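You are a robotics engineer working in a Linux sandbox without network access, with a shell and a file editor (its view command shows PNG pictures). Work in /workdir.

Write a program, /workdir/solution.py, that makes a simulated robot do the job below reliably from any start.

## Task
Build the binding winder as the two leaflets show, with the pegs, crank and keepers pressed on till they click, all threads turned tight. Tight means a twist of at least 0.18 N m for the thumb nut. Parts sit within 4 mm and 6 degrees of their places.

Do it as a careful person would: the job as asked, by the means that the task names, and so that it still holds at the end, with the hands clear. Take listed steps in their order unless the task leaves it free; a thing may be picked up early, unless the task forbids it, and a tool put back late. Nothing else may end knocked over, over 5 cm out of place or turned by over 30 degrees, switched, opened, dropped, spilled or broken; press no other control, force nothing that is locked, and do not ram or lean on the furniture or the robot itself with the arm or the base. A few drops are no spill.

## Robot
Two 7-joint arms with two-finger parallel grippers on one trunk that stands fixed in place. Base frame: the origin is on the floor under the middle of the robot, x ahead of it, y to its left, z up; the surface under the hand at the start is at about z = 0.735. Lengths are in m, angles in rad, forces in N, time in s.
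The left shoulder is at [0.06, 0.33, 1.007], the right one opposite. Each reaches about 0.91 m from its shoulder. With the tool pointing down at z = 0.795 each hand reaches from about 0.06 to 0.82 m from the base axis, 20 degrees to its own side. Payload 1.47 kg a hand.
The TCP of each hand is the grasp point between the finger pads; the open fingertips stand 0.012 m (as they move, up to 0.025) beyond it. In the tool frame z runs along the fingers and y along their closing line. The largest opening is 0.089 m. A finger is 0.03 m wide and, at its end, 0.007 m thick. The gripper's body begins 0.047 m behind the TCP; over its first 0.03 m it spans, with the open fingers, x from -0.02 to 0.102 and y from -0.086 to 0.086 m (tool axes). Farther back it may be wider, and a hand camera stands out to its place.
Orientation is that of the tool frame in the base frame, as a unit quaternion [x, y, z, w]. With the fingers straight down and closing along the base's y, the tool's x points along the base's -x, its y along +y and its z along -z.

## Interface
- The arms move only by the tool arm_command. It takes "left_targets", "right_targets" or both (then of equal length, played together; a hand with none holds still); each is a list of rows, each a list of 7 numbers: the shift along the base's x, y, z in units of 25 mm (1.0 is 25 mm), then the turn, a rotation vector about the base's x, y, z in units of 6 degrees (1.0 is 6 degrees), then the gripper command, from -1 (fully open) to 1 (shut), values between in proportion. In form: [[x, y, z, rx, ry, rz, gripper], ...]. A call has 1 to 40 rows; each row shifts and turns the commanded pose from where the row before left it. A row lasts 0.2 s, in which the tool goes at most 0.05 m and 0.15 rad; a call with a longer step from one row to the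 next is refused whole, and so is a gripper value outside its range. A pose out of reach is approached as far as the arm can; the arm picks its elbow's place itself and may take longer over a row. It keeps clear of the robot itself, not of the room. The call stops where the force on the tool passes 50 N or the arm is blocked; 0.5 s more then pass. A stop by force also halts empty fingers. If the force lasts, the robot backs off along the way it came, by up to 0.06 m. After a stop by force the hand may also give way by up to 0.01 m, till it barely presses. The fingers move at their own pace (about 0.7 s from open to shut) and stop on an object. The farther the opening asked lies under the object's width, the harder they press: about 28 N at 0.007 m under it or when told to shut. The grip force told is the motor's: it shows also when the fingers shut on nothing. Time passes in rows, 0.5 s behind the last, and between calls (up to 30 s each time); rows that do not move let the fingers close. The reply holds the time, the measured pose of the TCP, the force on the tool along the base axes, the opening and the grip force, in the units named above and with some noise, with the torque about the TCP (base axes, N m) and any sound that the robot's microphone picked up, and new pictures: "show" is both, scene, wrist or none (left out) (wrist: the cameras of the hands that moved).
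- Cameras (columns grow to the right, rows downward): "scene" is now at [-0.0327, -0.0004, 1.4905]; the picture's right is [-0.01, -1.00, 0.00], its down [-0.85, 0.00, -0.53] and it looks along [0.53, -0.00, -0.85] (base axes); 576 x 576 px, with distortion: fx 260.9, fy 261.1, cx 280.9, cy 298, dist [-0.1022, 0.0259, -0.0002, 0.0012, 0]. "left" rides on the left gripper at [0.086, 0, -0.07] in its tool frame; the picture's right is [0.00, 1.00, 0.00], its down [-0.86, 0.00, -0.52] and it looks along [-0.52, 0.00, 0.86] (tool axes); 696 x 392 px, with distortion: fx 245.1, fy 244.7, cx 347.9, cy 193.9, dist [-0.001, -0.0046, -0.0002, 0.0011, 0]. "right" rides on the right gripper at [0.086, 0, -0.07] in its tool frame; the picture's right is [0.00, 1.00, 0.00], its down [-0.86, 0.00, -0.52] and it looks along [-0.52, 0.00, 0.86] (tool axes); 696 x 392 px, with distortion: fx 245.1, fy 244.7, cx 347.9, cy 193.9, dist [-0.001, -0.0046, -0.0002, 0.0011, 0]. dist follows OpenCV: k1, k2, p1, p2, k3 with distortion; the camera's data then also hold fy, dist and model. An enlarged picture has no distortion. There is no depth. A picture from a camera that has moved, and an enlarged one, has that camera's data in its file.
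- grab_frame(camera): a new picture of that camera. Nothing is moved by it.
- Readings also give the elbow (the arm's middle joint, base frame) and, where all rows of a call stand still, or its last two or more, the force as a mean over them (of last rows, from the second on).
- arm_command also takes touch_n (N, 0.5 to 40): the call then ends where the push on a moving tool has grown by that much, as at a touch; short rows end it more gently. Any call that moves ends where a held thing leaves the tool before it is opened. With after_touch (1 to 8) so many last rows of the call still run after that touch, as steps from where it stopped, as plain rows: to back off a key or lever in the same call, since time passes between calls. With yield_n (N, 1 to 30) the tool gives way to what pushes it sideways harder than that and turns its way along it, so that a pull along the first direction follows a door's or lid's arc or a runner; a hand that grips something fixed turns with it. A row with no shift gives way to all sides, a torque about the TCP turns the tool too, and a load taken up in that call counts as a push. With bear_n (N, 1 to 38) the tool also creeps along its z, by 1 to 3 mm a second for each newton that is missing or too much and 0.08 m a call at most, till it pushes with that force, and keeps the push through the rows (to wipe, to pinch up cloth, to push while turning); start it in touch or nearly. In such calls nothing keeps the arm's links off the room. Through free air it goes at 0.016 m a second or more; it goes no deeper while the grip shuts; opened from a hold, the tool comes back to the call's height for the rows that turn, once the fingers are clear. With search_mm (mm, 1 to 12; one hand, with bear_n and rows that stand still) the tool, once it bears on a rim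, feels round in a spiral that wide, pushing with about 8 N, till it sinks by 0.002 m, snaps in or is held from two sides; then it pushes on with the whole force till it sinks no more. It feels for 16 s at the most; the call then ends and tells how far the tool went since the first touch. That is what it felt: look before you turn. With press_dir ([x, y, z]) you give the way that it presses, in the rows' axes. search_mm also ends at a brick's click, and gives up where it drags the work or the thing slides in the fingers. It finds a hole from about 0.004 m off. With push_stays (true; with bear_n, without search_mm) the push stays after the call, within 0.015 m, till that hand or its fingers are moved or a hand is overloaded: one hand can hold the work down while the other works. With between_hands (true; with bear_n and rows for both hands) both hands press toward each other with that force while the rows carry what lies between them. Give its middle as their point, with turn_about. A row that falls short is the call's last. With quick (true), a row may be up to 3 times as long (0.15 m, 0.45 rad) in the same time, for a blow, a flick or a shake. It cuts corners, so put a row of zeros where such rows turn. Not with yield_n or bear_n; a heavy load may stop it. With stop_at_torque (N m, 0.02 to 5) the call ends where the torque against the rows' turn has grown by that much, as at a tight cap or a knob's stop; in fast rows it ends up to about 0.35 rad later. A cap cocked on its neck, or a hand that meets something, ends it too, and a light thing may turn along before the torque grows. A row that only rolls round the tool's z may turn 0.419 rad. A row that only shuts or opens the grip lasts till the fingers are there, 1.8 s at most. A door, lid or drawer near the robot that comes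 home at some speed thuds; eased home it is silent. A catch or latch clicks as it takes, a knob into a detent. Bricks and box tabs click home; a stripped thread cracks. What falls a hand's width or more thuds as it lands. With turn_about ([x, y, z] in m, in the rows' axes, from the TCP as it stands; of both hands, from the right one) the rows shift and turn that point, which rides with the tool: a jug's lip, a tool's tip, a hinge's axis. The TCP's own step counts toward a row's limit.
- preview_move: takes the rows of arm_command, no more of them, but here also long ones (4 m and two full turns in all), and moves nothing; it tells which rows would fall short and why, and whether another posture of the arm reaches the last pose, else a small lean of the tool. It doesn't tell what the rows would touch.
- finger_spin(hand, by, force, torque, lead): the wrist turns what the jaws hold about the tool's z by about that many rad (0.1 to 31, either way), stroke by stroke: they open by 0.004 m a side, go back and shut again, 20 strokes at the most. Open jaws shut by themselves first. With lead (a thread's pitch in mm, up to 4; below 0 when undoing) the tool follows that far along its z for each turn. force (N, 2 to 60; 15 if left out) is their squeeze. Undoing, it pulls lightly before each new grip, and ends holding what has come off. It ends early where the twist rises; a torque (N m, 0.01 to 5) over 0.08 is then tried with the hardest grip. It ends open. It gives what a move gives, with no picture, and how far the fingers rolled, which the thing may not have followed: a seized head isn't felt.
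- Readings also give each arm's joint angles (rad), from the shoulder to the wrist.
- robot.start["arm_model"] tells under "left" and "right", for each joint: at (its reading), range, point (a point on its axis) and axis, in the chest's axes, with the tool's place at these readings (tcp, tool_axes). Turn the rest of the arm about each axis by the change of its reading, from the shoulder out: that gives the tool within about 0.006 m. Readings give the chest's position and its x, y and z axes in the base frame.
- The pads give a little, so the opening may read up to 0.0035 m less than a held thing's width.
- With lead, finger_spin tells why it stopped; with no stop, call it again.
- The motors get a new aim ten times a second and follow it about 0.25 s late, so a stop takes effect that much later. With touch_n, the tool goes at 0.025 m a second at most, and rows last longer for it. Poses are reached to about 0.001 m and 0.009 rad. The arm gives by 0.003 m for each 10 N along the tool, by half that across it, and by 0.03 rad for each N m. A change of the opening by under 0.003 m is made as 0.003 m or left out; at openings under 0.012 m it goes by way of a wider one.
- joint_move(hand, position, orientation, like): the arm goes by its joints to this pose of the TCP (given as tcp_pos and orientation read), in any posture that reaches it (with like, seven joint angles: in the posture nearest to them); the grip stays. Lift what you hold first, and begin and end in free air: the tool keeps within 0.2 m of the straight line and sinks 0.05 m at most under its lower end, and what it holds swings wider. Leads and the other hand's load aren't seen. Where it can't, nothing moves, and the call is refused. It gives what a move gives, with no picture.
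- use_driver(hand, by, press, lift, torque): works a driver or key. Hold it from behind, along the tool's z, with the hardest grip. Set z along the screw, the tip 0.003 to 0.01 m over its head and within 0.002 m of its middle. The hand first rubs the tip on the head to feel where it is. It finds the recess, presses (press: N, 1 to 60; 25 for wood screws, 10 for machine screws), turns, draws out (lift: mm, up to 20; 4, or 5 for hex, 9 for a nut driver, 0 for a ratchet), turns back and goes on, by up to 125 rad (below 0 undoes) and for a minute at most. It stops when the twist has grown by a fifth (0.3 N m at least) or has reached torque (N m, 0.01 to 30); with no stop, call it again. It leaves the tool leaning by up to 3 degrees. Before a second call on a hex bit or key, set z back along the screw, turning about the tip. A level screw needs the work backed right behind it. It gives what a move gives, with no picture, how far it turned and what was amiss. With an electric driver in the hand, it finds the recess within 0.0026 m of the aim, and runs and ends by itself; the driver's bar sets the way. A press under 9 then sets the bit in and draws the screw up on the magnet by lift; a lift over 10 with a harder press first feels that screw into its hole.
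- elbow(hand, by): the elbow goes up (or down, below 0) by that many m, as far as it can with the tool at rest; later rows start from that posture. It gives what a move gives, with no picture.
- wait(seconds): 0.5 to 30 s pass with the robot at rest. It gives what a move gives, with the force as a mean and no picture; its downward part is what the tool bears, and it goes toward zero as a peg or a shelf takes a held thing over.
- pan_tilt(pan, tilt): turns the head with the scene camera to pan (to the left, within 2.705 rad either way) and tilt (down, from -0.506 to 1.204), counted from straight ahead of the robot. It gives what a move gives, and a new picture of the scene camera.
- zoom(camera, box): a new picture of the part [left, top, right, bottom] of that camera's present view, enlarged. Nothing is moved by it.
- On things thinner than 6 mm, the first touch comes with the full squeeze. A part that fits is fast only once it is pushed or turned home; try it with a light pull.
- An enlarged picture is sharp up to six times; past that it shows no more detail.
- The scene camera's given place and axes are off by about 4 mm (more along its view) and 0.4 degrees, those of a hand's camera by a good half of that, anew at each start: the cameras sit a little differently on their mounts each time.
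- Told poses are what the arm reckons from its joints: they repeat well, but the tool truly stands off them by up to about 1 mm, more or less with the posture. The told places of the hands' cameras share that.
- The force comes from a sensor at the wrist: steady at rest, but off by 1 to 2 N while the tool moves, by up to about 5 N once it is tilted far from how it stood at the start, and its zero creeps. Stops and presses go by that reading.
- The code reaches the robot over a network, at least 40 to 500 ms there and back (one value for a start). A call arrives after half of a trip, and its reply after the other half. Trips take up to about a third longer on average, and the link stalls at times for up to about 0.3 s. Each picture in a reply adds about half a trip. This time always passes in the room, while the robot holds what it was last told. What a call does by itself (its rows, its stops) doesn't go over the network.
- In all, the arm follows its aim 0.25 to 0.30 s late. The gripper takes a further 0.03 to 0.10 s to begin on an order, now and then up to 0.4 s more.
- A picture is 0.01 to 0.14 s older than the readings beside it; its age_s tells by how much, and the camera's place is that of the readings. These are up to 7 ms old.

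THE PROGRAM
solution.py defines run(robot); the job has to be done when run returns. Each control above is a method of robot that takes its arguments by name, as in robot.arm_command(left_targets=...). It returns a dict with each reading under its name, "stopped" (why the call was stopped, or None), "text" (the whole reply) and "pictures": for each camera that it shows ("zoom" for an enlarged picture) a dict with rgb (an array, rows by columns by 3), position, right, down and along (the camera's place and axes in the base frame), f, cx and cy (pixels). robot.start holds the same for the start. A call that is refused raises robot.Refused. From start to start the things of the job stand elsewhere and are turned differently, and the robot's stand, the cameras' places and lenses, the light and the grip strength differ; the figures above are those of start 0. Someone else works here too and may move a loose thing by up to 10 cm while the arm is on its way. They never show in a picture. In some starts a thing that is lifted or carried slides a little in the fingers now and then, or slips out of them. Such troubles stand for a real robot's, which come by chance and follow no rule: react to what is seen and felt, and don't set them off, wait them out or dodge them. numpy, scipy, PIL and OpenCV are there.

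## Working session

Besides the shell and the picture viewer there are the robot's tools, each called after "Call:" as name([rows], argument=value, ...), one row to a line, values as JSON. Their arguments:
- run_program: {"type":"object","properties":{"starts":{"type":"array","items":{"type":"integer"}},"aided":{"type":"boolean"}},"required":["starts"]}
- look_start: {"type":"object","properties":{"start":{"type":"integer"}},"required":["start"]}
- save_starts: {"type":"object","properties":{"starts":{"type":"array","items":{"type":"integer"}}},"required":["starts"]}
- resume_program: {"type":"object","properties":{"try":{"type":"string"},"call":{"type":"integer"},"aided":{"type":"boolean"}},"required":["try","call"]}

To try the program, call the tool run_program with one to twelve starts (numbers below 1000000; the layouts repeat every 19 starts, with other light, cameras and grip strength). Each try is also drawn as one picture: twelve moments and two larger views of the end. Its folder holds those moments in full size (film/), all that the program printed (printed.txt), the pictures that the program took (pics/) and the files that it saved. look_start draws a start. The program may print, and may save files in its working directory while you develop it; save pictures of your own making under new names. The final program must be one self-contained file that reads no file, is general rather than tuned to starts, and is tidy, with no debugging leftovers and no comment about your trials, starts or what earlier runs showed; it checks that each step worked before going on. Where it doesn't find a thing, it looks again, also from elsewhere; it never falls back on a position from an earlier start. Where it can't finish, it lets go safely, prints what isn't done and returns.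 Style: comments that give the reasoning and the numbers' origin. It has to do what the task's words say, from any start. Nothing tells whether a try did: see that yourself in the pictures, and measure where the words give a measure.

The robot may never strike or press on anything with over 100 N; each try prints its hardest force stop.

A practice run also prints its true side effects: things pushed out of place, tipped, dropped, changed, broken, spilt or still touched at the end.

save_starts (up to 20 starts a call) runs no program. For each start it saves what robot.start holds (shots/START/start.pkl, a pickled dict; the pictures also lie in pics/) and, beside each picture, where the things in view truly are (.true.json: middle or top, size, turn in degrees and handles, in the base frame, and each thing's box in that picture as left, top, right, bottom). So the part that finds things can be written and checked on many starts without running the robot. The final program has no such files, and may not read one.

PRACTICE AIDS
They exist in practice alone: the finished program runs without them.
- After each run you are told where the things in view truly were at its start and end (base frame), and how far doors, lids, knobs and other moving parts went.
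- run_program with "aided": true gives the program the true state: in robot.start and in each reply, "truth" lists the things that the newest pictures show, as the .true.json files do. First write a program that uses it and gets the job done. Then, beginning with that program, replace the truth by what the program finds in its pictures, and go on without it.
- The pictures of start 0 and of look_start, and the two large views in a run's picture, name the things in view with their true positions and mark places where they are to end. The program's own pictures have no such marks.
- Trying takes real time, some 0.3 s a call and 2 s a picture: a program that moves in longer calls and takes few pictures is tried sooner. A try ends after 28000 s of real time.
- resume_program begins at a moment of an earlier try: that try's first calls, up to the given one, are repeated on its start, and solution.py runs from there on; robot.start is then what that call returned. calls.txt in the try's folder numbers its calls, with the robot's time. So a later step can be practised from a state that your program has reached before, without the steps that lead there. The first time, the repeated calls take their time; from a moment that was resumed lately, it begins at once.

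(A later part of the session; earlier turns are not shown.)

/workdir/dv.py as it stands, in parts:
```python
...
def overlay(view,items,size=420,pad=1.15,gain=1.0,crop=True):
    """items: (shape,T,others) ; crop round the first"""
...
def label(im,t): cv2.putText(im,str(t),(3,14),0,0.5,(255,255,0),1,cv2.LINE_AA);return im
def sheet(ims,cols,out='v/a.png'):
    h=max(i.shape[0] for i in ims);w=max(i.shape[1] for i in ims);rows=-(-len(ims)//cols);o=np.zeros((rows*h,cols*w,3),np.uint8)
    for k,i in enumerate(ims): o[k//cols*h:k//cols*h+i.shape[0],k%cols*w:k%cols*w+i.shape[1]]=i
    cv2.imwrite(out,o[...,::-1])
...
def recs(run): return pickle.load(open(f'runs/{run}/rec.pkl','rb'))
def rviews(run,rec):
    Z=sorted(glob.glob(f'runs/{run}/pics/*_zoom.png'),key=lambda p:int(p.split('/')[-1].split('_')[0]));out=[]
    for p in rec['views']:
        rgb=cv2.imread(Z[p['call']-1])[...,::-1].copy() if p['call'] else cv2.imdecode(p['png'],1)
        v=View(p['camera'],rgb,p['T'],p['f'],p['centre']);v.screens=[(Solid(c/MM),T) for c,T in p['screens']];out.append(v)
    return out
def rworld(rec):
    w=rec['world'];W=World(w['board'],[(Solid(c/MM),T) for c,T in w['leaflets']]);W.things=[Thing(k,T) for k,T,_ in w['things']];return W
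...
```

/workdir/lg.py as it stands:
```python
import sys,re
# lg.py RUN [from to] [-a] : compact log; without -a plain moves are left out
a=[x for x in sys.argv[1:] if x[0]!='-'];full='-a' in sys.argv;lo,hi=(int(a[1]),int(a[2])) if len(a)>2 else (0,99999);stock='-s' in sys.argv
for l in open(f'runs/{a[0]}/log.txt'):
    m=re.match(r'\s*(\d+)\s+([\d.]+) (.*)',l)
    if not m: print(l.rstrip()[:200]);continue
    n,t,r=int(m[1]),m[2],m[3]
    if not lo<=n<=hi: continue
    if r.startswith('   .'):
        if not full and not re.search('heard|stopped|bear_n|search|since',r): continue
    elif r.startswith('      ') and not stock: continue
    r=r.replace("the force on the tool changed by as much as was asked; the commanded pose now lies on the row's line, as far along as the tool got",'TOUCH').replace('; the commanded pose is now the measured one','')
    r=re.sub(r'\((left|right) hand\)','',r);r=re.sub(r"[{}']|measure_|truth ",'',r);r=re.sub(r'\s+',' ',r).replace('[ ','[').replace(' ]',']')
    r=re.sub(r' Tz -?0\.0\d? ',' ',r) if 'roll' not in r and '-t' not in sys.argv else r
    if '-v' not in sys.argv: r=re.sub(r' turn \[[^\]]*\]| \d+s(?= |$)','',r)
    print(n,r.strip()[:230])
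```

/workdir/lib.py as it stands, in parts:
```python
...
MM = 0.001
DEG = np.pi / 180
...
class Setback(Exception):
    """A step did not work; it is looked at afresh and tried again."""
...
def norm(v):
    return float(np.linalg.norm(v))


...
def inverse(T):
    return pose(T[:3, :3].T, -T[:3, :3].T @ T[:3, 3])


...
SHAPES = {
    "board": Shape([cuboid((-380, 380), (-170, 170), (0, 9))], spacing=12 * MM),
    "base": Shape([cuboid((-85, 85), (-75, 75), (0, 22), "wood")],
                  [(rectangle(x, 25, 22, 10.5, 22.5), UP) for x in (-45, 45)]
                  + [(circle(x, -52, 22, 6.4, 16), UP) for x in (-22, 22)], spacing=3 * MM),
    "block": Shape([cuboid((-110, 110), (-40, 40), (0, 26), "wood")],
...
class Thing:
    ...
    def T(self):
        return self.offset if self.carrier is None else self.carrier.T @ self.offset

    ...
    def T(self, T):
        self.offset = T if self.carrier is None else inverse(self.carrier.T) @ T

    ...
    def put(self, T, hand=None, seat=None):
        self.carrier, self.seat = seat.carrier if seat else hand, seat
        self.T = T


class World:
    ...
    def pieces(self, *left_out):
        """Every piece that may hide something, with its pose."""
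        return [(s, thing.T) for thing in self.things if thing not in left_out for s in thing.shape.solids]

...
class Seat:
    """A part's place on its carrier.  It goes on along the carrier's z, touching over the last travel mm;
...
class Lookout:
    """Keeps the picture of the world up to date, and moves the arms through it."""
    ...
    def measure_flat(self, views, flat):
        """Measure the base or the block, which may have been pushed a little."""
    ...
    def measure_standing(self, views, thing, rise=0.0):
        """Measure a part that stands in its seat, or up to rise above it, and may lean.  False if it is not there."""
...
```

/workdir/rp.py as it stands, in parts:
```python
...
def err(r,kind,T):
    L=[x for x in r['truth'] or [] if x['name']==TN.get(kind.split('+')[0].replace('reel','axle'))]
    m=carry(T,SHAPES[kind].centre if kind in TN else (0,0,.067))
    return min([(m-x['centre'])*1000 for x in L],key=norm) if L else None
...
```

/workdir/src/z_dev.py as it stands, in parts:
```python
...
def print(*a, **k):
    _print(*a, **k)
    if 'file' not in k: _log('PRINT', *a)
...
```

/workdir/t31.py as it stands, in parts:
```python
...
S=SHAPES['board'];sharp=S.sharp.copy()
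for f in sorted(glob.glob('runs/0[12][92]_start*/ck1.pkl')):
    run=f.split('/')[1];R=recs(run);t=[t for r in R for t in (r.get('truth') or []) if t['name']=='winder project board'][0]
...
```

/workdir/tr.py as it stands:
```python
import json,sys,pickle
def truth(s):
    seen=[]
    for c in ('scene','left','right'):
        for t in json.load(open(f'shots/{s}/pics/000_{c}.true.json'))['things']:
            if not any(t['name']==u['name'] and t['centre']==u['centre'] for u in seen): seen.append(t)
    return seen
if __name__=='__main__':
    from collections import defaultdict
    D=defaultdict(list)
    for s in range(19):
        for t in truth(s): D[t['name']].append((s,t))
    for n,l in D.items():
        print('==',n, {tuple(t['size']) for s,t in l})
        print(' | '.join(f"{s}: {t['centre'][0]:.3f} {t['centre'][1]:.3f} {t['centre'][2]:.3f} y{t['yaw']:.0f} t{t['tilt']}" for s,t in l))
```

```bash
cd /workdir && python3 lg.py 022_start33 | awk '/STEP 6/{p=1} /STEP 7/{p=0} p' | grep -v -E "TAKE|refind base" | cut -c1-190 | sed 's/the left tool went since the first touch/WENT/;s/the right tool went since the first touch/WENT/;s/stopped in row [0-9]* : //'
```

```text
273 STEP 6 press the crank on real 1375
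273 PLAN M35 crank l w57 tilt13 az-163 c1.1 short0 open73 care1 -> l w57 tilt87 az-86 c1.5 short0 open73 care1 seat real 1388
279 M36 refind crank True share 0.73 moved [4.7 2.9 -1.9] | off [-0. -1. 0.6] tilt 96.0/96 yaw 27.0/28.0
288 INSERT crank
300 M37 load crank share 0.75 moved [-0.2 0.4 -0.6] | off [-0.5 0.1 0.1] tilt 3.5/4 yaw 1.1/0.0
300 M38 flat block share 0.71 moved [-1.2 -0.2 2.] | off [-1.3 -1. 2.5] tilt 1.7/0 yaw 90.0/-90.0
300 M39 standing axle+nut True share 0.62 moved [0.4 6.5 2.7] seat off [-2.6 4.4 1.9] | off [-1.6 3.7 4.1] tilt 3.9/4 yaw -156.8/52.0
306 . a l 16 touch_n: 4 [570.9 -62.6 893.3] F [0.1, 0.4, 0.5] w 57.2 TOUCH
307 . a l 7 touch_n: 7 [570.8 -62.8 893.3] F [-0.1, 0.3, 0.7] w 57.2 TOUCH
308 . a l 2 bear_n: 10, search_mm: 4 [572.4 -61.4 892.7] F [0.1, 0.2, 8.5] w 57.2 WENT: [0.0014, 0.0016, -0.0003]
309 . a l 7 touch_n: 4 [572.6 -61.7 892.4] F [-0.1, -0.1, 0.2] w 57.2 TOUCH
310 . a l 7 touch_n: 7 [573.5 -62.6 892.3] F [-0.1, 0.5, 0.8] w 57.2 TOUCH
314 M40 standing crank False share -0.27 moved [0. 0. 0.] seat off [-2.9 2.4 8.3] | off [-131.3 -114.6 154.7] tilt 4.9/90 yaw 7.8/-87.0
314 INSPECT crank
323 M41 flat block share 0.95 moved [0.9 0.7 -2.3] | off [-0.3 -0.3 0.2] tilt 0.0/0 yaw 89.9/-90.0
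323 M42 standing axle+nut True share 0.76 moved [2.8 -3.5 -2.5] seat off [0.2 -0.6 -0.9] | off [0.1 -0.2 -0.7] tilt 0.2/0 yaw -166.2/50.0
323 M43 standing crank False share -0.19 moved [0. 0. 0.] seat off [-2.9 2.4 8.3] | off [-130.2 -124.1 150.8] tilt 0.9/90 yaw -1.6/-87.0
331 M44 flat block share 0.88 moved [0.9 -0. 0.6] | off [0.5 -0.3 0.8] tilt 0.6/0 yaw 90.0/-90.0
331 M45 standing axle+nut True share 0.67 moved [0.3 0.2 0.2] seat off [0.4 -0.6 -0.7] | off [0.8 0.3 0.1] tilt 0.4/0 yaw -165.7/50.0
331 M46 standing crank False share -0.28 moved [0. 0. 0.] seat off [-2.9 2.4 8.3] | off [-129.8 -123. 151.7] tilt 1.3/90 yaw -1.1/-87.0
332 PRINT Trying again: the crank did not stay in its place
339 M48 refind block True share 0.77 moved [-0.4 -0.5 -0.6]
339 PLAN M49 crank r w57 tilt45 az9 c1.4 short0 open73 care1 -> r w57 tilt45 az90 c0.6 short0 open73 care1 stopover real 1600
343 M50 refind crank True share 0.67 moved [-1.6 0.2 0.2] | off [-0.9 -0.3 0.5] tilt 89.8/90 yaw -87.5/-87.0
352 SET_DOWN
358 M51 load crank share 0.70 moved [-1.4 -1.8 1.7] | off [0.1 -1. 3.4] tilt 90.7/89 yaw -5.3/-5.0
360 . a r 3 [358.6 -168. 795.3] F [-0.5, -0.6, 0.0] w 3.2 the held thing left the tool
360 PRINT Trying again: the right hand was stopped: the held thing left the tool
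370 M53 refind block True share 0.77 moved [0. -0. 0.]
370 PLAN M54 crank r w57 tilt16 az-134 c0.3 short0 open73 care1 -> r w57 tilt75 az74 c1.2 short0 open73 care1 seat real 1671
374 M55 refind crank True share 0.74 moved [0.7 -0.6 -0.2] | off [-0.1 -0.5 0.2] tilt 90.2/90 yaw -25.7/-25.0
383 INSERT crank
395 M56 load crank share 0.79 moved [-0.1 -0.3 -1.5] | off [-0.4 -0.7 -0.6] tilt 1.1/1 yaw -16.2/-16.0
395 M57 flat block share 0.93 moved [-1.4 0.3 0.3] | off [-1.2 -0.5 0.5] tilt 0.4/0 yaw 89.8/-90.0
395 M58 standing axle+nut True share 0.71 moved [-0.7 -0.5 -0.9] seat off [-0.2 -0.7 -1.6] | off [-0.8 -0.4 -1.1] tilt 0.3/0 yaw -162.3/50.0
401 . a r 16 touch_n: 4 [564.1 -111.3 874.7] F [-0.6, -1.1, 0.4] w 57.2 TOUCH
405 M59 standing crank True share 0.79 moved [0.9 -0.2 -0.2] seat off [-1.1 0. 1.4] | off [-0.1 0.3 -0.6] tilt 1.0/0 yaw -27.0/-27.0
405 PRESS crank
413 M60 flat block share 0.89 moved [1.2 0.4 -0.] | off [-0. -0.1 0.5] tilt 0.4/0 yaw 90.0/-90.0
413 M61 standing axle+nut True share 0.72 moved [0.5 0.4 0.5] seat off [0.1 0.4 -1.1] | off [0.2 0.3 -0.6] tilt 0.5/0 yaw -165.3/50.0
413 M62 standing crank True share 0.82 moved [-1.5 0.8 1.5] seat off [0.4 -0.3 2.5] | off [-0.1 0.9 1.1] tilt 0.1/0 yaw -26.4/-27.0
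418 . a r 11 touch_n: 3 [557.3 -86.6 910.4] F [0.3, -0.7, 0.2] w 0.0 TOUCH
427 . a r 3 [556.9 -87.4 908.9] F [0.0, -0.4, 27.3] w 0.0 heard: snap
430 M63 standing crank True share 0.83 moved [-0.2 -0.5 -0.9] seat off [0.6 0.2 1.6] | off [-0.3 0.4 1.2] tilt 0.2/0 yaw -26.8/-27.0
```

```bash
cd /workdir && cat > t30.py <<'E'
from dv import *
run=sys.argv[1];R=recs(run);ims=[]
for a in sys.argv[2:]:
    k,*ix=map(int,a.split(':'));r=R[k];W=rworld(r);oth=() if r['name']=='measure_load' else W.pieces(W.things[r['index']])
    for i,v in enumerate(rviews(run,r)):
        if not ix or i in ix: ims.append(label(overlay(v,[(SHAPES[r['kind']],r['after'],oth)],696,crop=False,gain=1.2),f'M{k}:{i}'))
sheet(ims,2)
E
cp t30.py rv.py; python3 rv.py 022_start33 38:0:3 39:1:4
```

```text
(no output)
```

View /workdir/v/a.png

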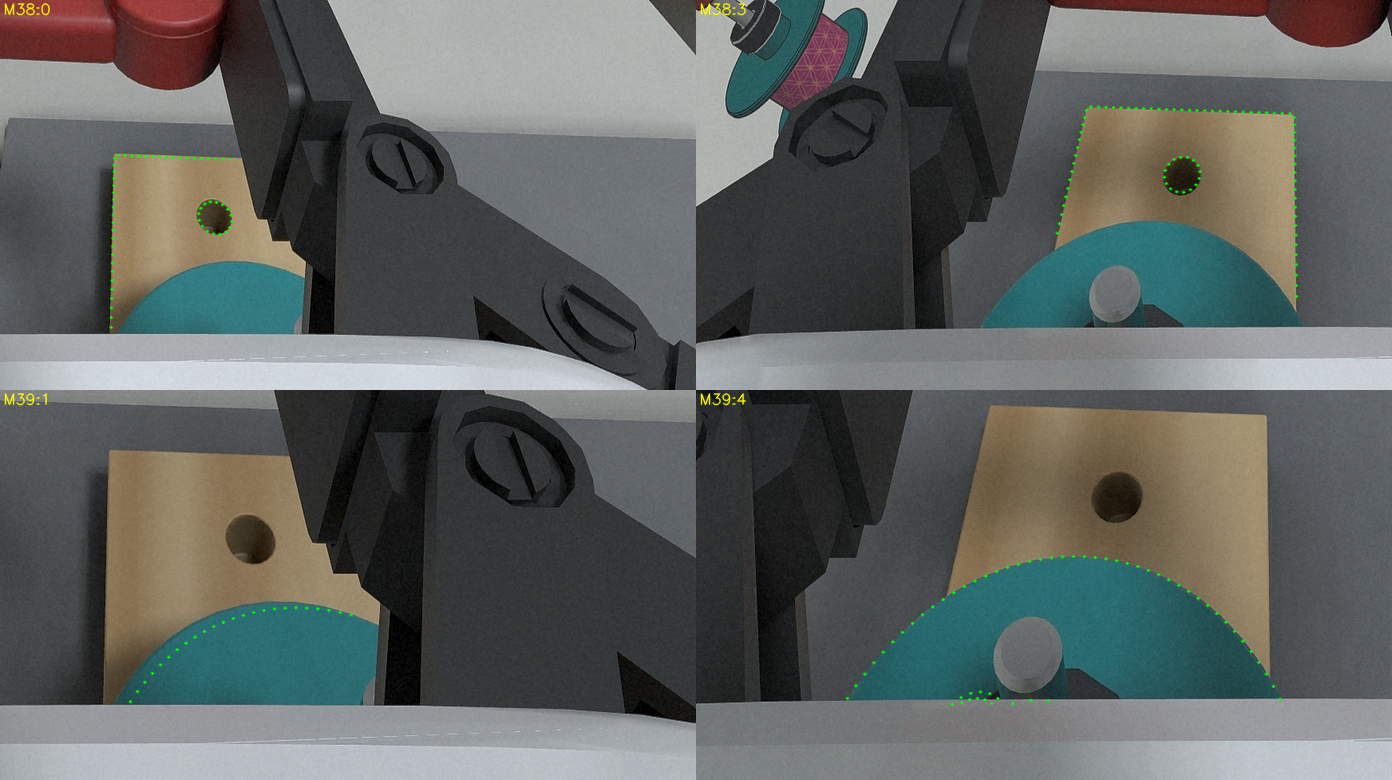

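```bash
cd /workdir && cat rp.py
```

```text
from dv import *
import types
# rp.py RUN... : replay measurement records with the present code, print error against truth
TN={v:k for k,v in NAME.items()}
def replay(run,r):
    W=rworld(r);L=Lookout.__new__(Lookout);L.world=W;t=W.things[r['index']];V=rviews(run,r)
    for o,(_,_,c) in zip(W.things,r['world']['things']):
        if c and o is not t and r['name']=='refind' and t.kind in FLATS and norm((o.middle-t.middle)[:2])<.09: o.put(o.T,t)
    try:
        if r['name']=='refind': ok=L.refind(V[0],t)
        elif r['name']=='measure_flat': ok=L.measure_flat(V,t)
        elif r['name']=='measure_load':
            H=types.SimpleNamespace(T=r['before']@inverse(r['offset']),width=r['width'],load=t);t.put(t.T,H);ok=L.measure_load(V,H)
        else:
            c=min((o for o in W.things if o is not t),key=lambda o:norm(o.T-r['seat'][1]));S=r['seat'][0]
            if c.kind.startswith('axle'): c.put(c.T,seat=Seat('axle',W.all('block')[0],at_mm(0,0,4),22))
            if run.startswith('014') and t.kind!='keeper': S=shifted(S,UP*2*MM)
            t.put(t.T,seat=Seat(t.kind,c,inverse(c.T)@S,0));ok=L.measure_standing(V,t,*r['seat'][2])
    except Setback as e: ok=False
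    return t,ok
def err(r,kind,T):
    L=[x for x in r['truth'] or [] if x['name']==TN.get(kind.split('+')[0].replace('reel','axle'))]
    m=carry(T,SHAPES[kind].centre if kind in TN else (0,0,.067))
    return min([(m-x['centre'])*1000 for x in L],key=norm) if L else None
if __name__=='__main__':
    G={};kinds=[a[1:] for a in sys.argv[1:] if a[0]=='+']
    for run in [a for a in sys.argv[1:] if a[0] not in '-+']:
        for k,r in enumerate(recs(run)):
            if r['name']=='plan' or r['n']<31 or (kinds and r['kind'] not in kinds): continue
            t,ok=replay(run,r);old=err(r,r['kind'],r['after'] if r['name']!='measure_load' else r['before']@inverse(r['offset'])@r['after']);new=err(r,r['kind'],t.T)
            if new is None: continue
            if ok is False or norm(new)>2.5 or '-v' in sys.argv: print(run,k,r['name'],r['kind'],ok,old,new)
            if ok is not False and norm(old)<6: G.setdefault((r['name'],r['kind']),[]).append(np.r_[old,new])
    for k,v in sorted(G.items()): v=np.array(v);print(k,len(v),'rms old',np.sqrt((v[:,:3]**2).mean(0)),'new',np.sqrt((v[:,3:]**2).mean(0)),'mean z',v[:,5].mean().round(1))
```

```bash
cd /workdir && cat > t35.py <<'E'
from rp import *
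import lib
# relative error (load - stand) of the sightings, for variants of the per-view error
base_info=lib.edge_information;SIG=[0,0]
def info(*a):
    M,p,w=base_info(*a);A=np.linalg.inv(np.eye(6)+M*np.repeat(SIG,3)**2);return A@M,A@p,w
lib.edge_information=info
V=[(0,0),(.2,.05),(.4,.1),(.8,.2)];E={v:[] for v in V}
runs=sorted(f.split('/')[1] for f in glob.glob('runs/0[12][92]_start*/ck1.pkl'))[int(sys.argv[1])::2]
for run in runs:
    R=recs(run)
    for k,r in enumerate(R):
        if r['name']=='measure_load' and len(r['views'])==2 and R[k+1]['name']=='measure_flat':
            el=err(r,r['kind'],r['before']@inverse(r['offset'])@r['after']);f=R[k+1];views=rviews(run,f)
            s=R[k+2] if R[k+2]['name']=='measure_standing' and R[k+2]['n']==r['n'] else None
            if el is None or norm(el)>6: continue
            for v in V:
                SIG[:]=v[0]*MM,v[1]*DEG;W=rworld(f);L=Lookout.__new__(Lookout);L.world=W;t=W.things[f['index']]
                try:
                    L.measure_flat(views,t)
                    if s:
                        o=W.things[s['index']];F=f['world']['things'][f['index']][1];off=inverse(s['seat'][1])@s['seat'][0];o.put(t.T@inverse(F)@o.T,seat=Seat(o.kind,t,off,0))
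                        if not L.measure_standing(views,o,*s['seat'][2]): raise Setback()
                        t=o
                    E[v].append((t.kind[:4],np.r_[err(f,t.kind,t.T),err(f,t.kind,t.T)-el]))
                except Setback: E[v].append(('fail',np.zeros(6)))
pickle.dump(E,open(f'v/e{sys.argv[1]}.pkl','wb'))
E
cat > t36.py <<'E'
import pickle,numpy as np;np.set_printoptions(precision=2,suppress=True)
A,B=[pickle.load(open(f'v/e{i}.pkl','rb')) for i in (0,1)]
for kind in ('base','bloc','axle','upri','fail'):
    for v in A:
        e=np.array([x for k,x in A[v]+B[v] if k==kind]).reshape(-1,6);r=np.hypot(e[:,3],e[:,4])
        if len(e): print(kind,v,len(e),'abs',np.sqrt((e[:,:3]**2).mean(0)),'rel',np.sqrt((e[:,3:]**2).mean(0)),'xy rms %.2f max %.1f zmax %.1f'%(np.sqrt((r**2).mean()),r.max(),abs(e[:,5]).max()))
E
export OMP_NUM_THREADS=1; (python3 t35.py 0 & python3 t35.py 1; wait) 2>&1 | tail -5; python3 t36.py
```

```text
Still running in the background as job /tmp/bash_jobs.1000/77640bcf042d (pid 17934).
```

```bash
cd /workdir; wc -l src/*; cat /tmp/bash_jobs.1000/77640bcf042d/stdout | tail -40; cat /tmp/bash_jobs.1000/77640bcf042d/rc
```

```text
   130 src/a_head.py
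   200 src/b_shapes.py
    95 src/c_view.py
   166 src/d_edges.py
    61 src/e_find.py
   300 src/f_world.py
   397 src/g_arm.py
   265 src/h_grips.py
   208 src/i_rig.py
   265 src/j_eyes.py
   265 src/k_hands.py
   262 src/l_job.py
   120 src/z_dev.py
  2734 total
base (0, 0) 80 abs [0.68 0.99 0.47] rel [0.89 0.88 0.96] xy rms 1.25 max 2.8 zmax 3.0
base (0.2, 0.05) 80 abs [0.67 0.98 0.46] rel [0.89 0.88 1.03] xy rms 1.25 max 2.8 zmax 3.2
base (0.4, 0.1) 79 abs [0.67 0.99 0.46] rel [0.86 0.87 1.04] xy rms 1.23 max 2.8 zmax 3.1
base (0.8, 0.2) 77 abs [0.66 0.95 0.36] rel [0.87 0.86 0.97] xy rms 1.23 max 2.8 zmax 3.1
bloc (0, 0) 17 abs [0.49 0.66 0.41] rel [0.68 0.58 0.67] xy rms 0.89 max 1.8 zmax 1.4
bloc (0.2, 0.05) 17 abs [0.48 0.62 0.36] rel [0.7  0.57 0.61] xy rms 0.90 max 1.8 zmax 1.8
bloc (0.4, 0.1) 17 abs [0.48 0.62 0.38] rel [0.7  0.57 0.61] xy rms 0.90 max 1.8 zmax 1.8
bloc (0.8, 0.2) 17 abs [0.48 0.62 0.33] rel [0.69 0.56 0.6 ] xy rms 0.89 max 1.8 zmax 1.7
axle (0, 0) 72 abs [0.78 1.08 1.11] rel [0.72 0.89 0.89] xy rms 1.15 max 3.8 zmax 4.0
axle (0.2, 0.05) 71 abs [0.75 0.96 0.51] rel [0.75 0.8  0.83] xy rms 1.10 max 2.5 zmax 1.5
axle (0.4, 0.1) 68 abs [0.71 0.96 0.53] rel [0.72 0.75 0.9 ] xy rms 1.04 max 2.5 zmax 1.8
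axle (0.8, 0.2) 40 abs [0.77 1.09 0.45] rel [0.72 0.74 0.94] xy rms 1.03 max 2.6 zmax 2.0
upri (0, 0) 20 abs [0.72 0.64 0.55] rel [0.57 0.39 0.93] xy rms 0.69 max 1.2 zmax 2.5
upri (0.2, 0.05) 20 abs [0.7  0.61 0.46] rel [0.55 0.37 0.82] xy rms 0.66 max 1.1 zmax 2.3
upri (0.4, 0.1) 20 abs [0.69 0.61 0.37] rel [0.54 0.37 0.76] xy rms 0.66 max 1.1 zmax 2.2
upri (0.8, 0.2) 18 abs [0.64 0.67 0.28] rel [0.6  0.6  0.71] xy rms 0.85 max 1.8 zmax 2.2
fail (0, 0) 1 abs [0. 0. 0.] rel [0. 0. 0.] xy rms 0.00 max 0.0 zmax 0.0
fail (0.2, 0.05) 2 abs [0. 0. 0.] rel [0. 0. 0.] xy rms 0.00 max 0.0 zmax 0.0
fail (0.4, 0.1) 6 abs [0. 0. 0.] rel [0. 0. 0.] xy rms 0.00 max 0.0 zmax 0.0
fail (0.8, 0.2) 38 abs [0. 0. 0.] rel [0. 0. 0.] xy rms 0.00 max 0.0 zmax 0.0
0
```

```bash
cd /workdir; cat src/k_hands.py
```

```text
# ---------------------------------------------------------------------------------------------
# Handling
# ---------------------------------------------------------------------------------------------

PRESSED = {"peg": 63, "crank": 17, "keeper": 20}    # parts that click home, and the height (mm) of their tops
SLACK = dict.fromkeys(PRESSED, 5 * MM)              # how far they stand out until then


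class Handler(Lookout):
    """Takes parts, and puts them down or on."""

    def __init__(self, robot):
        super().__init__(robot)
        self.held_width = 0

    def check_load(self, hand):
        if abs(hand.width - self.held_width) > 4 * MM:
            raise Setback(f"the {hand.load.kind} has slipped")

    def held_grip(self, hand):
        return Grips(hand.load.kind, [(inverse(hand.load.offset), self.held_width, 0, 0)], proven=True)

    def plan(self, things, seat):
        """The best next transfer of any of these things, as (thing, reach to take, reach to leave)."""
        for care in (1, 0.4, 0):
            plans = []
            for thing in things:
                rooms = {name: self.room(hand, thing, care=care, parked=True) for name, hand in self.hands.items()}
                plan = plan_transfer(self.world, thing, seat, rooms)
                if plan:
                    plans.append((plan[0] + FAIR_COST * (plan[2].seat is None), thing, *plan[1:]))
            if plans:
                return min(plans, key=lambda plan: plan[0])[1:]
        self.world.doubts += [(thing.kind, thing.middle) for thing in things]
        raise Setback(f"no hand gets at the {seat.kind}")

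    def take(self, thing, reach):
        """Pick a thing up.  False if it turns out to lie so that the planned grip will not do."""
        hand = self.hands[reach.hand]
        self.go_to(hand, reach.q)
        hand.command([hand.row(opening=reach.opening)] * 2)
        planned = thing.T
        if thing.carrier:
            self.measure_stand(self.views_of(hand, thing), thing)
        else:
            self.find_again(hand, thing)
        grip = Grips(thing.kind, [(reach.grip, reach.width, 0, 0)], proven=True)
        site = Site(self.room(hand, thing, care=reach.care / 2), hand.name, grip, thing.T, True, reach.seat, hand.q)
        reach = distance(thing.kind, thing.T, planned) < 0.02 and site.best(0)
        if not reach or not hand.is_near(reach.path[0]):
            return False
        _, T, lifted = reach.path
        hand.asked = reach.opening
        hand.go(reach.path[0])
        hand.settle(shifted(T, -0.045 * T[:3, 2]))
        hand.move(shifted(T, -4 * MM * T[:3, 2]), 5 * MM, touch_n=6)
        if norm((hand.T - T)[:3, 3]) > 7 * MM:
            raise Setback(f"the fingers met something short of the {thing.kind}")
        hand.move(T, 1.5 * MM, touch_n=4)
        hand.set_opening(0)
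        # The pads give, so a held part reads up to 3.5 mm less than its width.
        if not -4 * MM < hand.width - reach.width < 2.5 * MM:
            raise Setback(f"the fingers did not close on the {thing.kind} as meant")
        thing.put(reach.part, hand)
        hand.load, self.held_width = thing, hand.width
        hand.go(shifted(hand.T, (lifted - T)[:3, 3]), 12 * MM)
        self.check_load(hand)
        return True

    def release(self, hand, reach):
        """Open, and leave along the fingers."""
        thing, hand.load = hand.load, None
        thing.put(thing.T, seat=reach.seat)
        hand.command([hand.row(opening=reach.opening)] * 2)
        hand.go(shifted(hand.T, -0.02 * hand.T[:3, 2]), 7 * MM)
        hand.go(shifted(hand.T, (0.02 - STAND_OFF) * hand.T[:3, 2]), rest=1)

    def reach_for(self, hand, T, seat=None, near=False):
        """How the hand brings what it holds to a pose, in the grip that it now has."""
        for care in (0.6, 0):
            room = self.room(hand, care=care, parked=True)
            reach = Site(room, hand.name, self.held_grip(hand), T, False, seat, hand.q if near else None).best(0)
            if reach and (not near or hand.is_near(reach.path[0])):
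                return reach
        return None

    def set_down(self, hand, T=None):
        """Lay what the hand holds on the board: at T, or else wherever that goes best."""
        thing = hand.load
        reach = T is not None and self.reach_for(hand, T)
        if not reach:
            reaches = filter(None, (self.reach_for(hand, T) for T in stopovers(self.world, thing, 6)))
            reach = min(reaches, key=lambda reach: reach.cost, default=None)
        if not reach:
            raise Setback(f"there is no place to put the {thing.kind} down")
        self.go_to(hand, reach.q)
        hand.command([hand.row()])
        self.check_load(hand)
        with contextlib.suppress(Setback):
            self.measure_load([self.view_load(hand)], hand)
        reach = self.reach_for(hand, shifted(reach.part, -reach.short * UP), near=True) or reach
        hand.go(reach.path[0])
        hand.go(shifted(reach.path[1], 0.015 * UP), 15 * MM)
        hand.move(shifted(reach.path[1], -(2 * MM + reach.short) * UP), 1.5 * MM, touch_n=3)
        self.release(hand, reach)
        thing.T = self.world.settled(thing.kind, levelled(thing.kind, thing.T)[0])

    def sight(self, hand, seat, reach):
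        """Measure the held part and its seat in the same pictures, from two places that show past the part."""
        hover = reach.path[0]
        outward = unit((carry(hover, CAMERA_MOUNT[:3, 3]) - reach.part[:3, 3]) * (1, 1, 0))
        entry = seat.T[:3, 3] + seat.axis * seat.travel
        stand, load = [], []
        for side in (-1, 1):
            hand.go(shifted(hover, 0.02 * UP - 0.025 * outward + side * 0.035 * np.cross(UP, outward)), rest=1)
            self.check_load(hand)
            stand += self.views_of(hand, seat.carrier) + [self.rig.look(hand.name, entry[None], 0.03)]
            load.append(self.view_load(hand))
        self.measure_load(load, hand)
        self.measure_stand(stand, seat.carrier)

    def lower(self, hand, home, axis, travel):
        """Go down to home, slowly where the part enters and where it comes to rest.  Returns what is left of the way."""
        left = (hand.T - home)[:3, 3] @ axis
        # A first touch is often just a chamfer nudging the part over, so a firmer one follows while it goes on.
        for touch in (4, 7, 7, 7):
            steps, before = [], left
            while left > -3 * MM:
                steps.append(1.2 * MM if left < 8 * MM or travel - 4 * MM < left < travel + 8 * MM else 5 * MM)
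                left -= steps[-1]
            hand.command([hand.row(-axis * step) for step in steps[:40]] + [hand.row()] * (not steps), touch_n=touch)
            left = (hand.T - home)[:3, 3] @ axis
            if left < 1.2 * MM or (touch > 4 and before - left < 1.2 * MM):
                break
        return left

    def insert(self, hand, seat, reach):
        """Put the held part on its seat and let go.  True if the hand then sees it there."""
        thing = hand.load
        self.go_to(hand, reach.q)
        self.sight(hand, seat, reach)
        reach = self.reach_for(hand, seat.T, seat, near=True)
        if not reach:
            raise Setback(f"the {thing.kind} cannot be put on as it is held")
        home, axis, travel = reach.path[1], seat.axis, seat.travel - reach.short
        hand.go(reach.path[0])
        hand.settle(shifted(home, axis * (travel + 5 * MM)))
        left = self.lower(hand, home, axis, travel)
        if left > travel - 6 * MM and left > 3 * MM:
            hand.bear(10, -axis, 2, search_mm=4)
            left = (hand.T - home)[:3, 3] @ axis
            if 1.2 * MM < left < travel - 2 * MM:
                left = self.lower(hand, home, axis, travel)
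        self.check_load(hand)
        if left > min(travel - 3 * MM, 12 * MM):
            hand.go(shifted(hand.T, axis * (travel + 0.02 - left)), 8 * MM)
            raise Setback(f"the {thing.kind} stuck {left / MM:.0f} mm short of its place")
        self.release(hand, reach)
        return self.measure_standing([self.view_of(hand, thing)], thing, SLACK.get(thing.kind, 0))

    def advance(self, seat, new_grip):
        """Do the next thing toward getting a part onto the seat.  Returns the part once it is seen to be there."""
        thing = next((thing for thing in self.world.things if thing.seat is seat), None)
        if thing:
            if self.inspect(thing, SLACK.get(thing.kind, 0)):
                return thing
            thing.put(thing.T)
            raise Setback(f"the {thing.kind} did not stay in its place")
        hand = next((hand for hand in self.hands.values() if hand.load), None)
        if hand is None:
            things = [thing for thing in self.world.all(seat.kind) if thing.carrier is None or thing.kind == "reel"]
            if not things:
                raise Setback(f"no {seat.kind} is to be seen")
            thing, take, leave = self.plan(things, seat)
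            hand = self.hands[take.hand]
            if not self.take(thing, take):
                return None
            if not leave.seat:
                return self.set_down(hand, leave.part)
        elif new_grip:
            return self.set_down(hand)
        thing, reach = hand.load, self.reach_for(hand, seat.T, seat)
        if not reach:
            return self.set_down(hand)
        return thing if self.insert(hand, seat, reach) else None

    def bring(self, seat):
        """Get a part of the seat's kind onto the seat, by way of stopovers if need be."""
        setbacks = 0
        for _ in range(24):
            try:
                # A grip that has failed twice is given up for a new one.
                thing = self.advance(seat, new_grip=setbacks % 3 == 2)
                if thing:
                    return thing
            except Setback as setback:
                setbacks += 1
                if setbacks > 11:
                    break
                self.recover(setback)
        raise GiveUp(f"the {seat.kind} could not be put in its place")

    def back_off(self):
        """Bring both hands up from the work; an empty one opens and leaves along its fingers."""
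        for hand in self.hands.values():
            if hand.load and abs(hand.width - self.held_width) > 4 * MM and hand.width < 4 * MM:
                hand.load.put(hand.load.T)
                hand.load = None
            if hand.load:
                self.held_width = hand.width
                hand.move(shifted(hand.T, 0.04 * UP), 10 * MM)
            elif hand.T[2, 3] < 0.95:
                if hand.asked < hand.width - 3 * MM:
                    hand.set_opening(min(hand.width + 10 * MM, FULL_OPENING))
                hand.move(shifted(hand.T, -0.06 * hand.T[:3, 2]), 10 * MM)

    def recover(self, setback):
        """Get clear and look at everything anew.  The next attempt comes from another side, if that is not much worse."""
        print(f"Trying again: {setback}")
        self.shunned.append(self.last_stance)
        for _ in range(3):
            with contextlib.suppress(Setback):
                self.back_off()
                return self.take_stock()
        raise GiveUp("the arms cannot get clear of the work")

    def pressing_stance(self, tip):
        """The hand, tool pose and posture for bringing the shut fingertips to a point from above."""
        leans = [(0, np.eye(3))] + [(a / 8, rot(heading(way) * a * DEG)) for a in (10, 20) for way in np.arange(4) * np.pi / 2]
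        candidates = [(cost, turned(tool_down(tip + UP * fingertip(0), yaw * DEG), lean, tip))
                      for cost, lean in leans for yaw in range(0, 360, 30)]
        stances = [(stance[0] + hand.is_at(PARKED[name]), hand, *stance[1:]) for name, hand in self.hands.items()
                   for stance in [self.room(hand, parked=True).stance(name, candidates, 0, 0.05)] if stance]
        if not stances:
            raise Setback("no hand gets at the part to press it")
        return min(stances, key=lambda stance: stance[0])[1:]

    def press(self, thing):
        """Push a part home with the shut fingertips.  True once it has clicked."""
        top = UP * PRESSED[thing.kind] * MM
        tip = carry(thing.T, top) + 7 * MM * UP
        hand, T, q = self.pressing_stance(tip)
        hand.set_opening(0)
        self.go_to(hand, q)
        hand.command([hand.row()])
        self.measure_stand(self.views_of(hand, thing), thing, SLACK[thing.kind])
        hand.settle(shifted(T, carry(thing.T, top) + 7 * MM * UP - tip))
        zero, clicks = hand.reading("force"), self.rig.clicks
        hand.move(shifted(hand.T, -16 * MM * UP), 1.5 * MM, touch_n=3)
        # A peg leans in its hole, and the axle under the crank in its own; the fingertips draw them upright.
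        foot = {"peg": thing, "crank": thing.carrier}.get(thing.kind)
        lean = (carry(thing.T, top) - foot.seat.T[:3, 3]) * (1, 1, 0) if foot else np.zeros(3)
        line = hand.T[:3, 3] - lean
        hand.move(shifted(hand.T, -lean - UP * MM), 2 * MM, rest=2)
        # Ten steps reach 40 N, over the 35 N that the stiffest fit takes; then the push sways to free a cocked part.
        for step in range(24):
            if self.rig.clicks == clicks:
                hand.push(-UP, line + heading(step) * 2 * MM * (step > 11), zero, 40)
        hand.let_up(shifted(hand.T, MM * UP), zero)
        hand.go(shifted(hand.T, -0.05 * hand.T[:3, 2]), 12 * MM, rest=1)
        clicked = self.rig.clicks > clicks
        self.measure_standing([self.view_of(hand, thing)], thing, SLACK[thing.kind])
        return clicked
```

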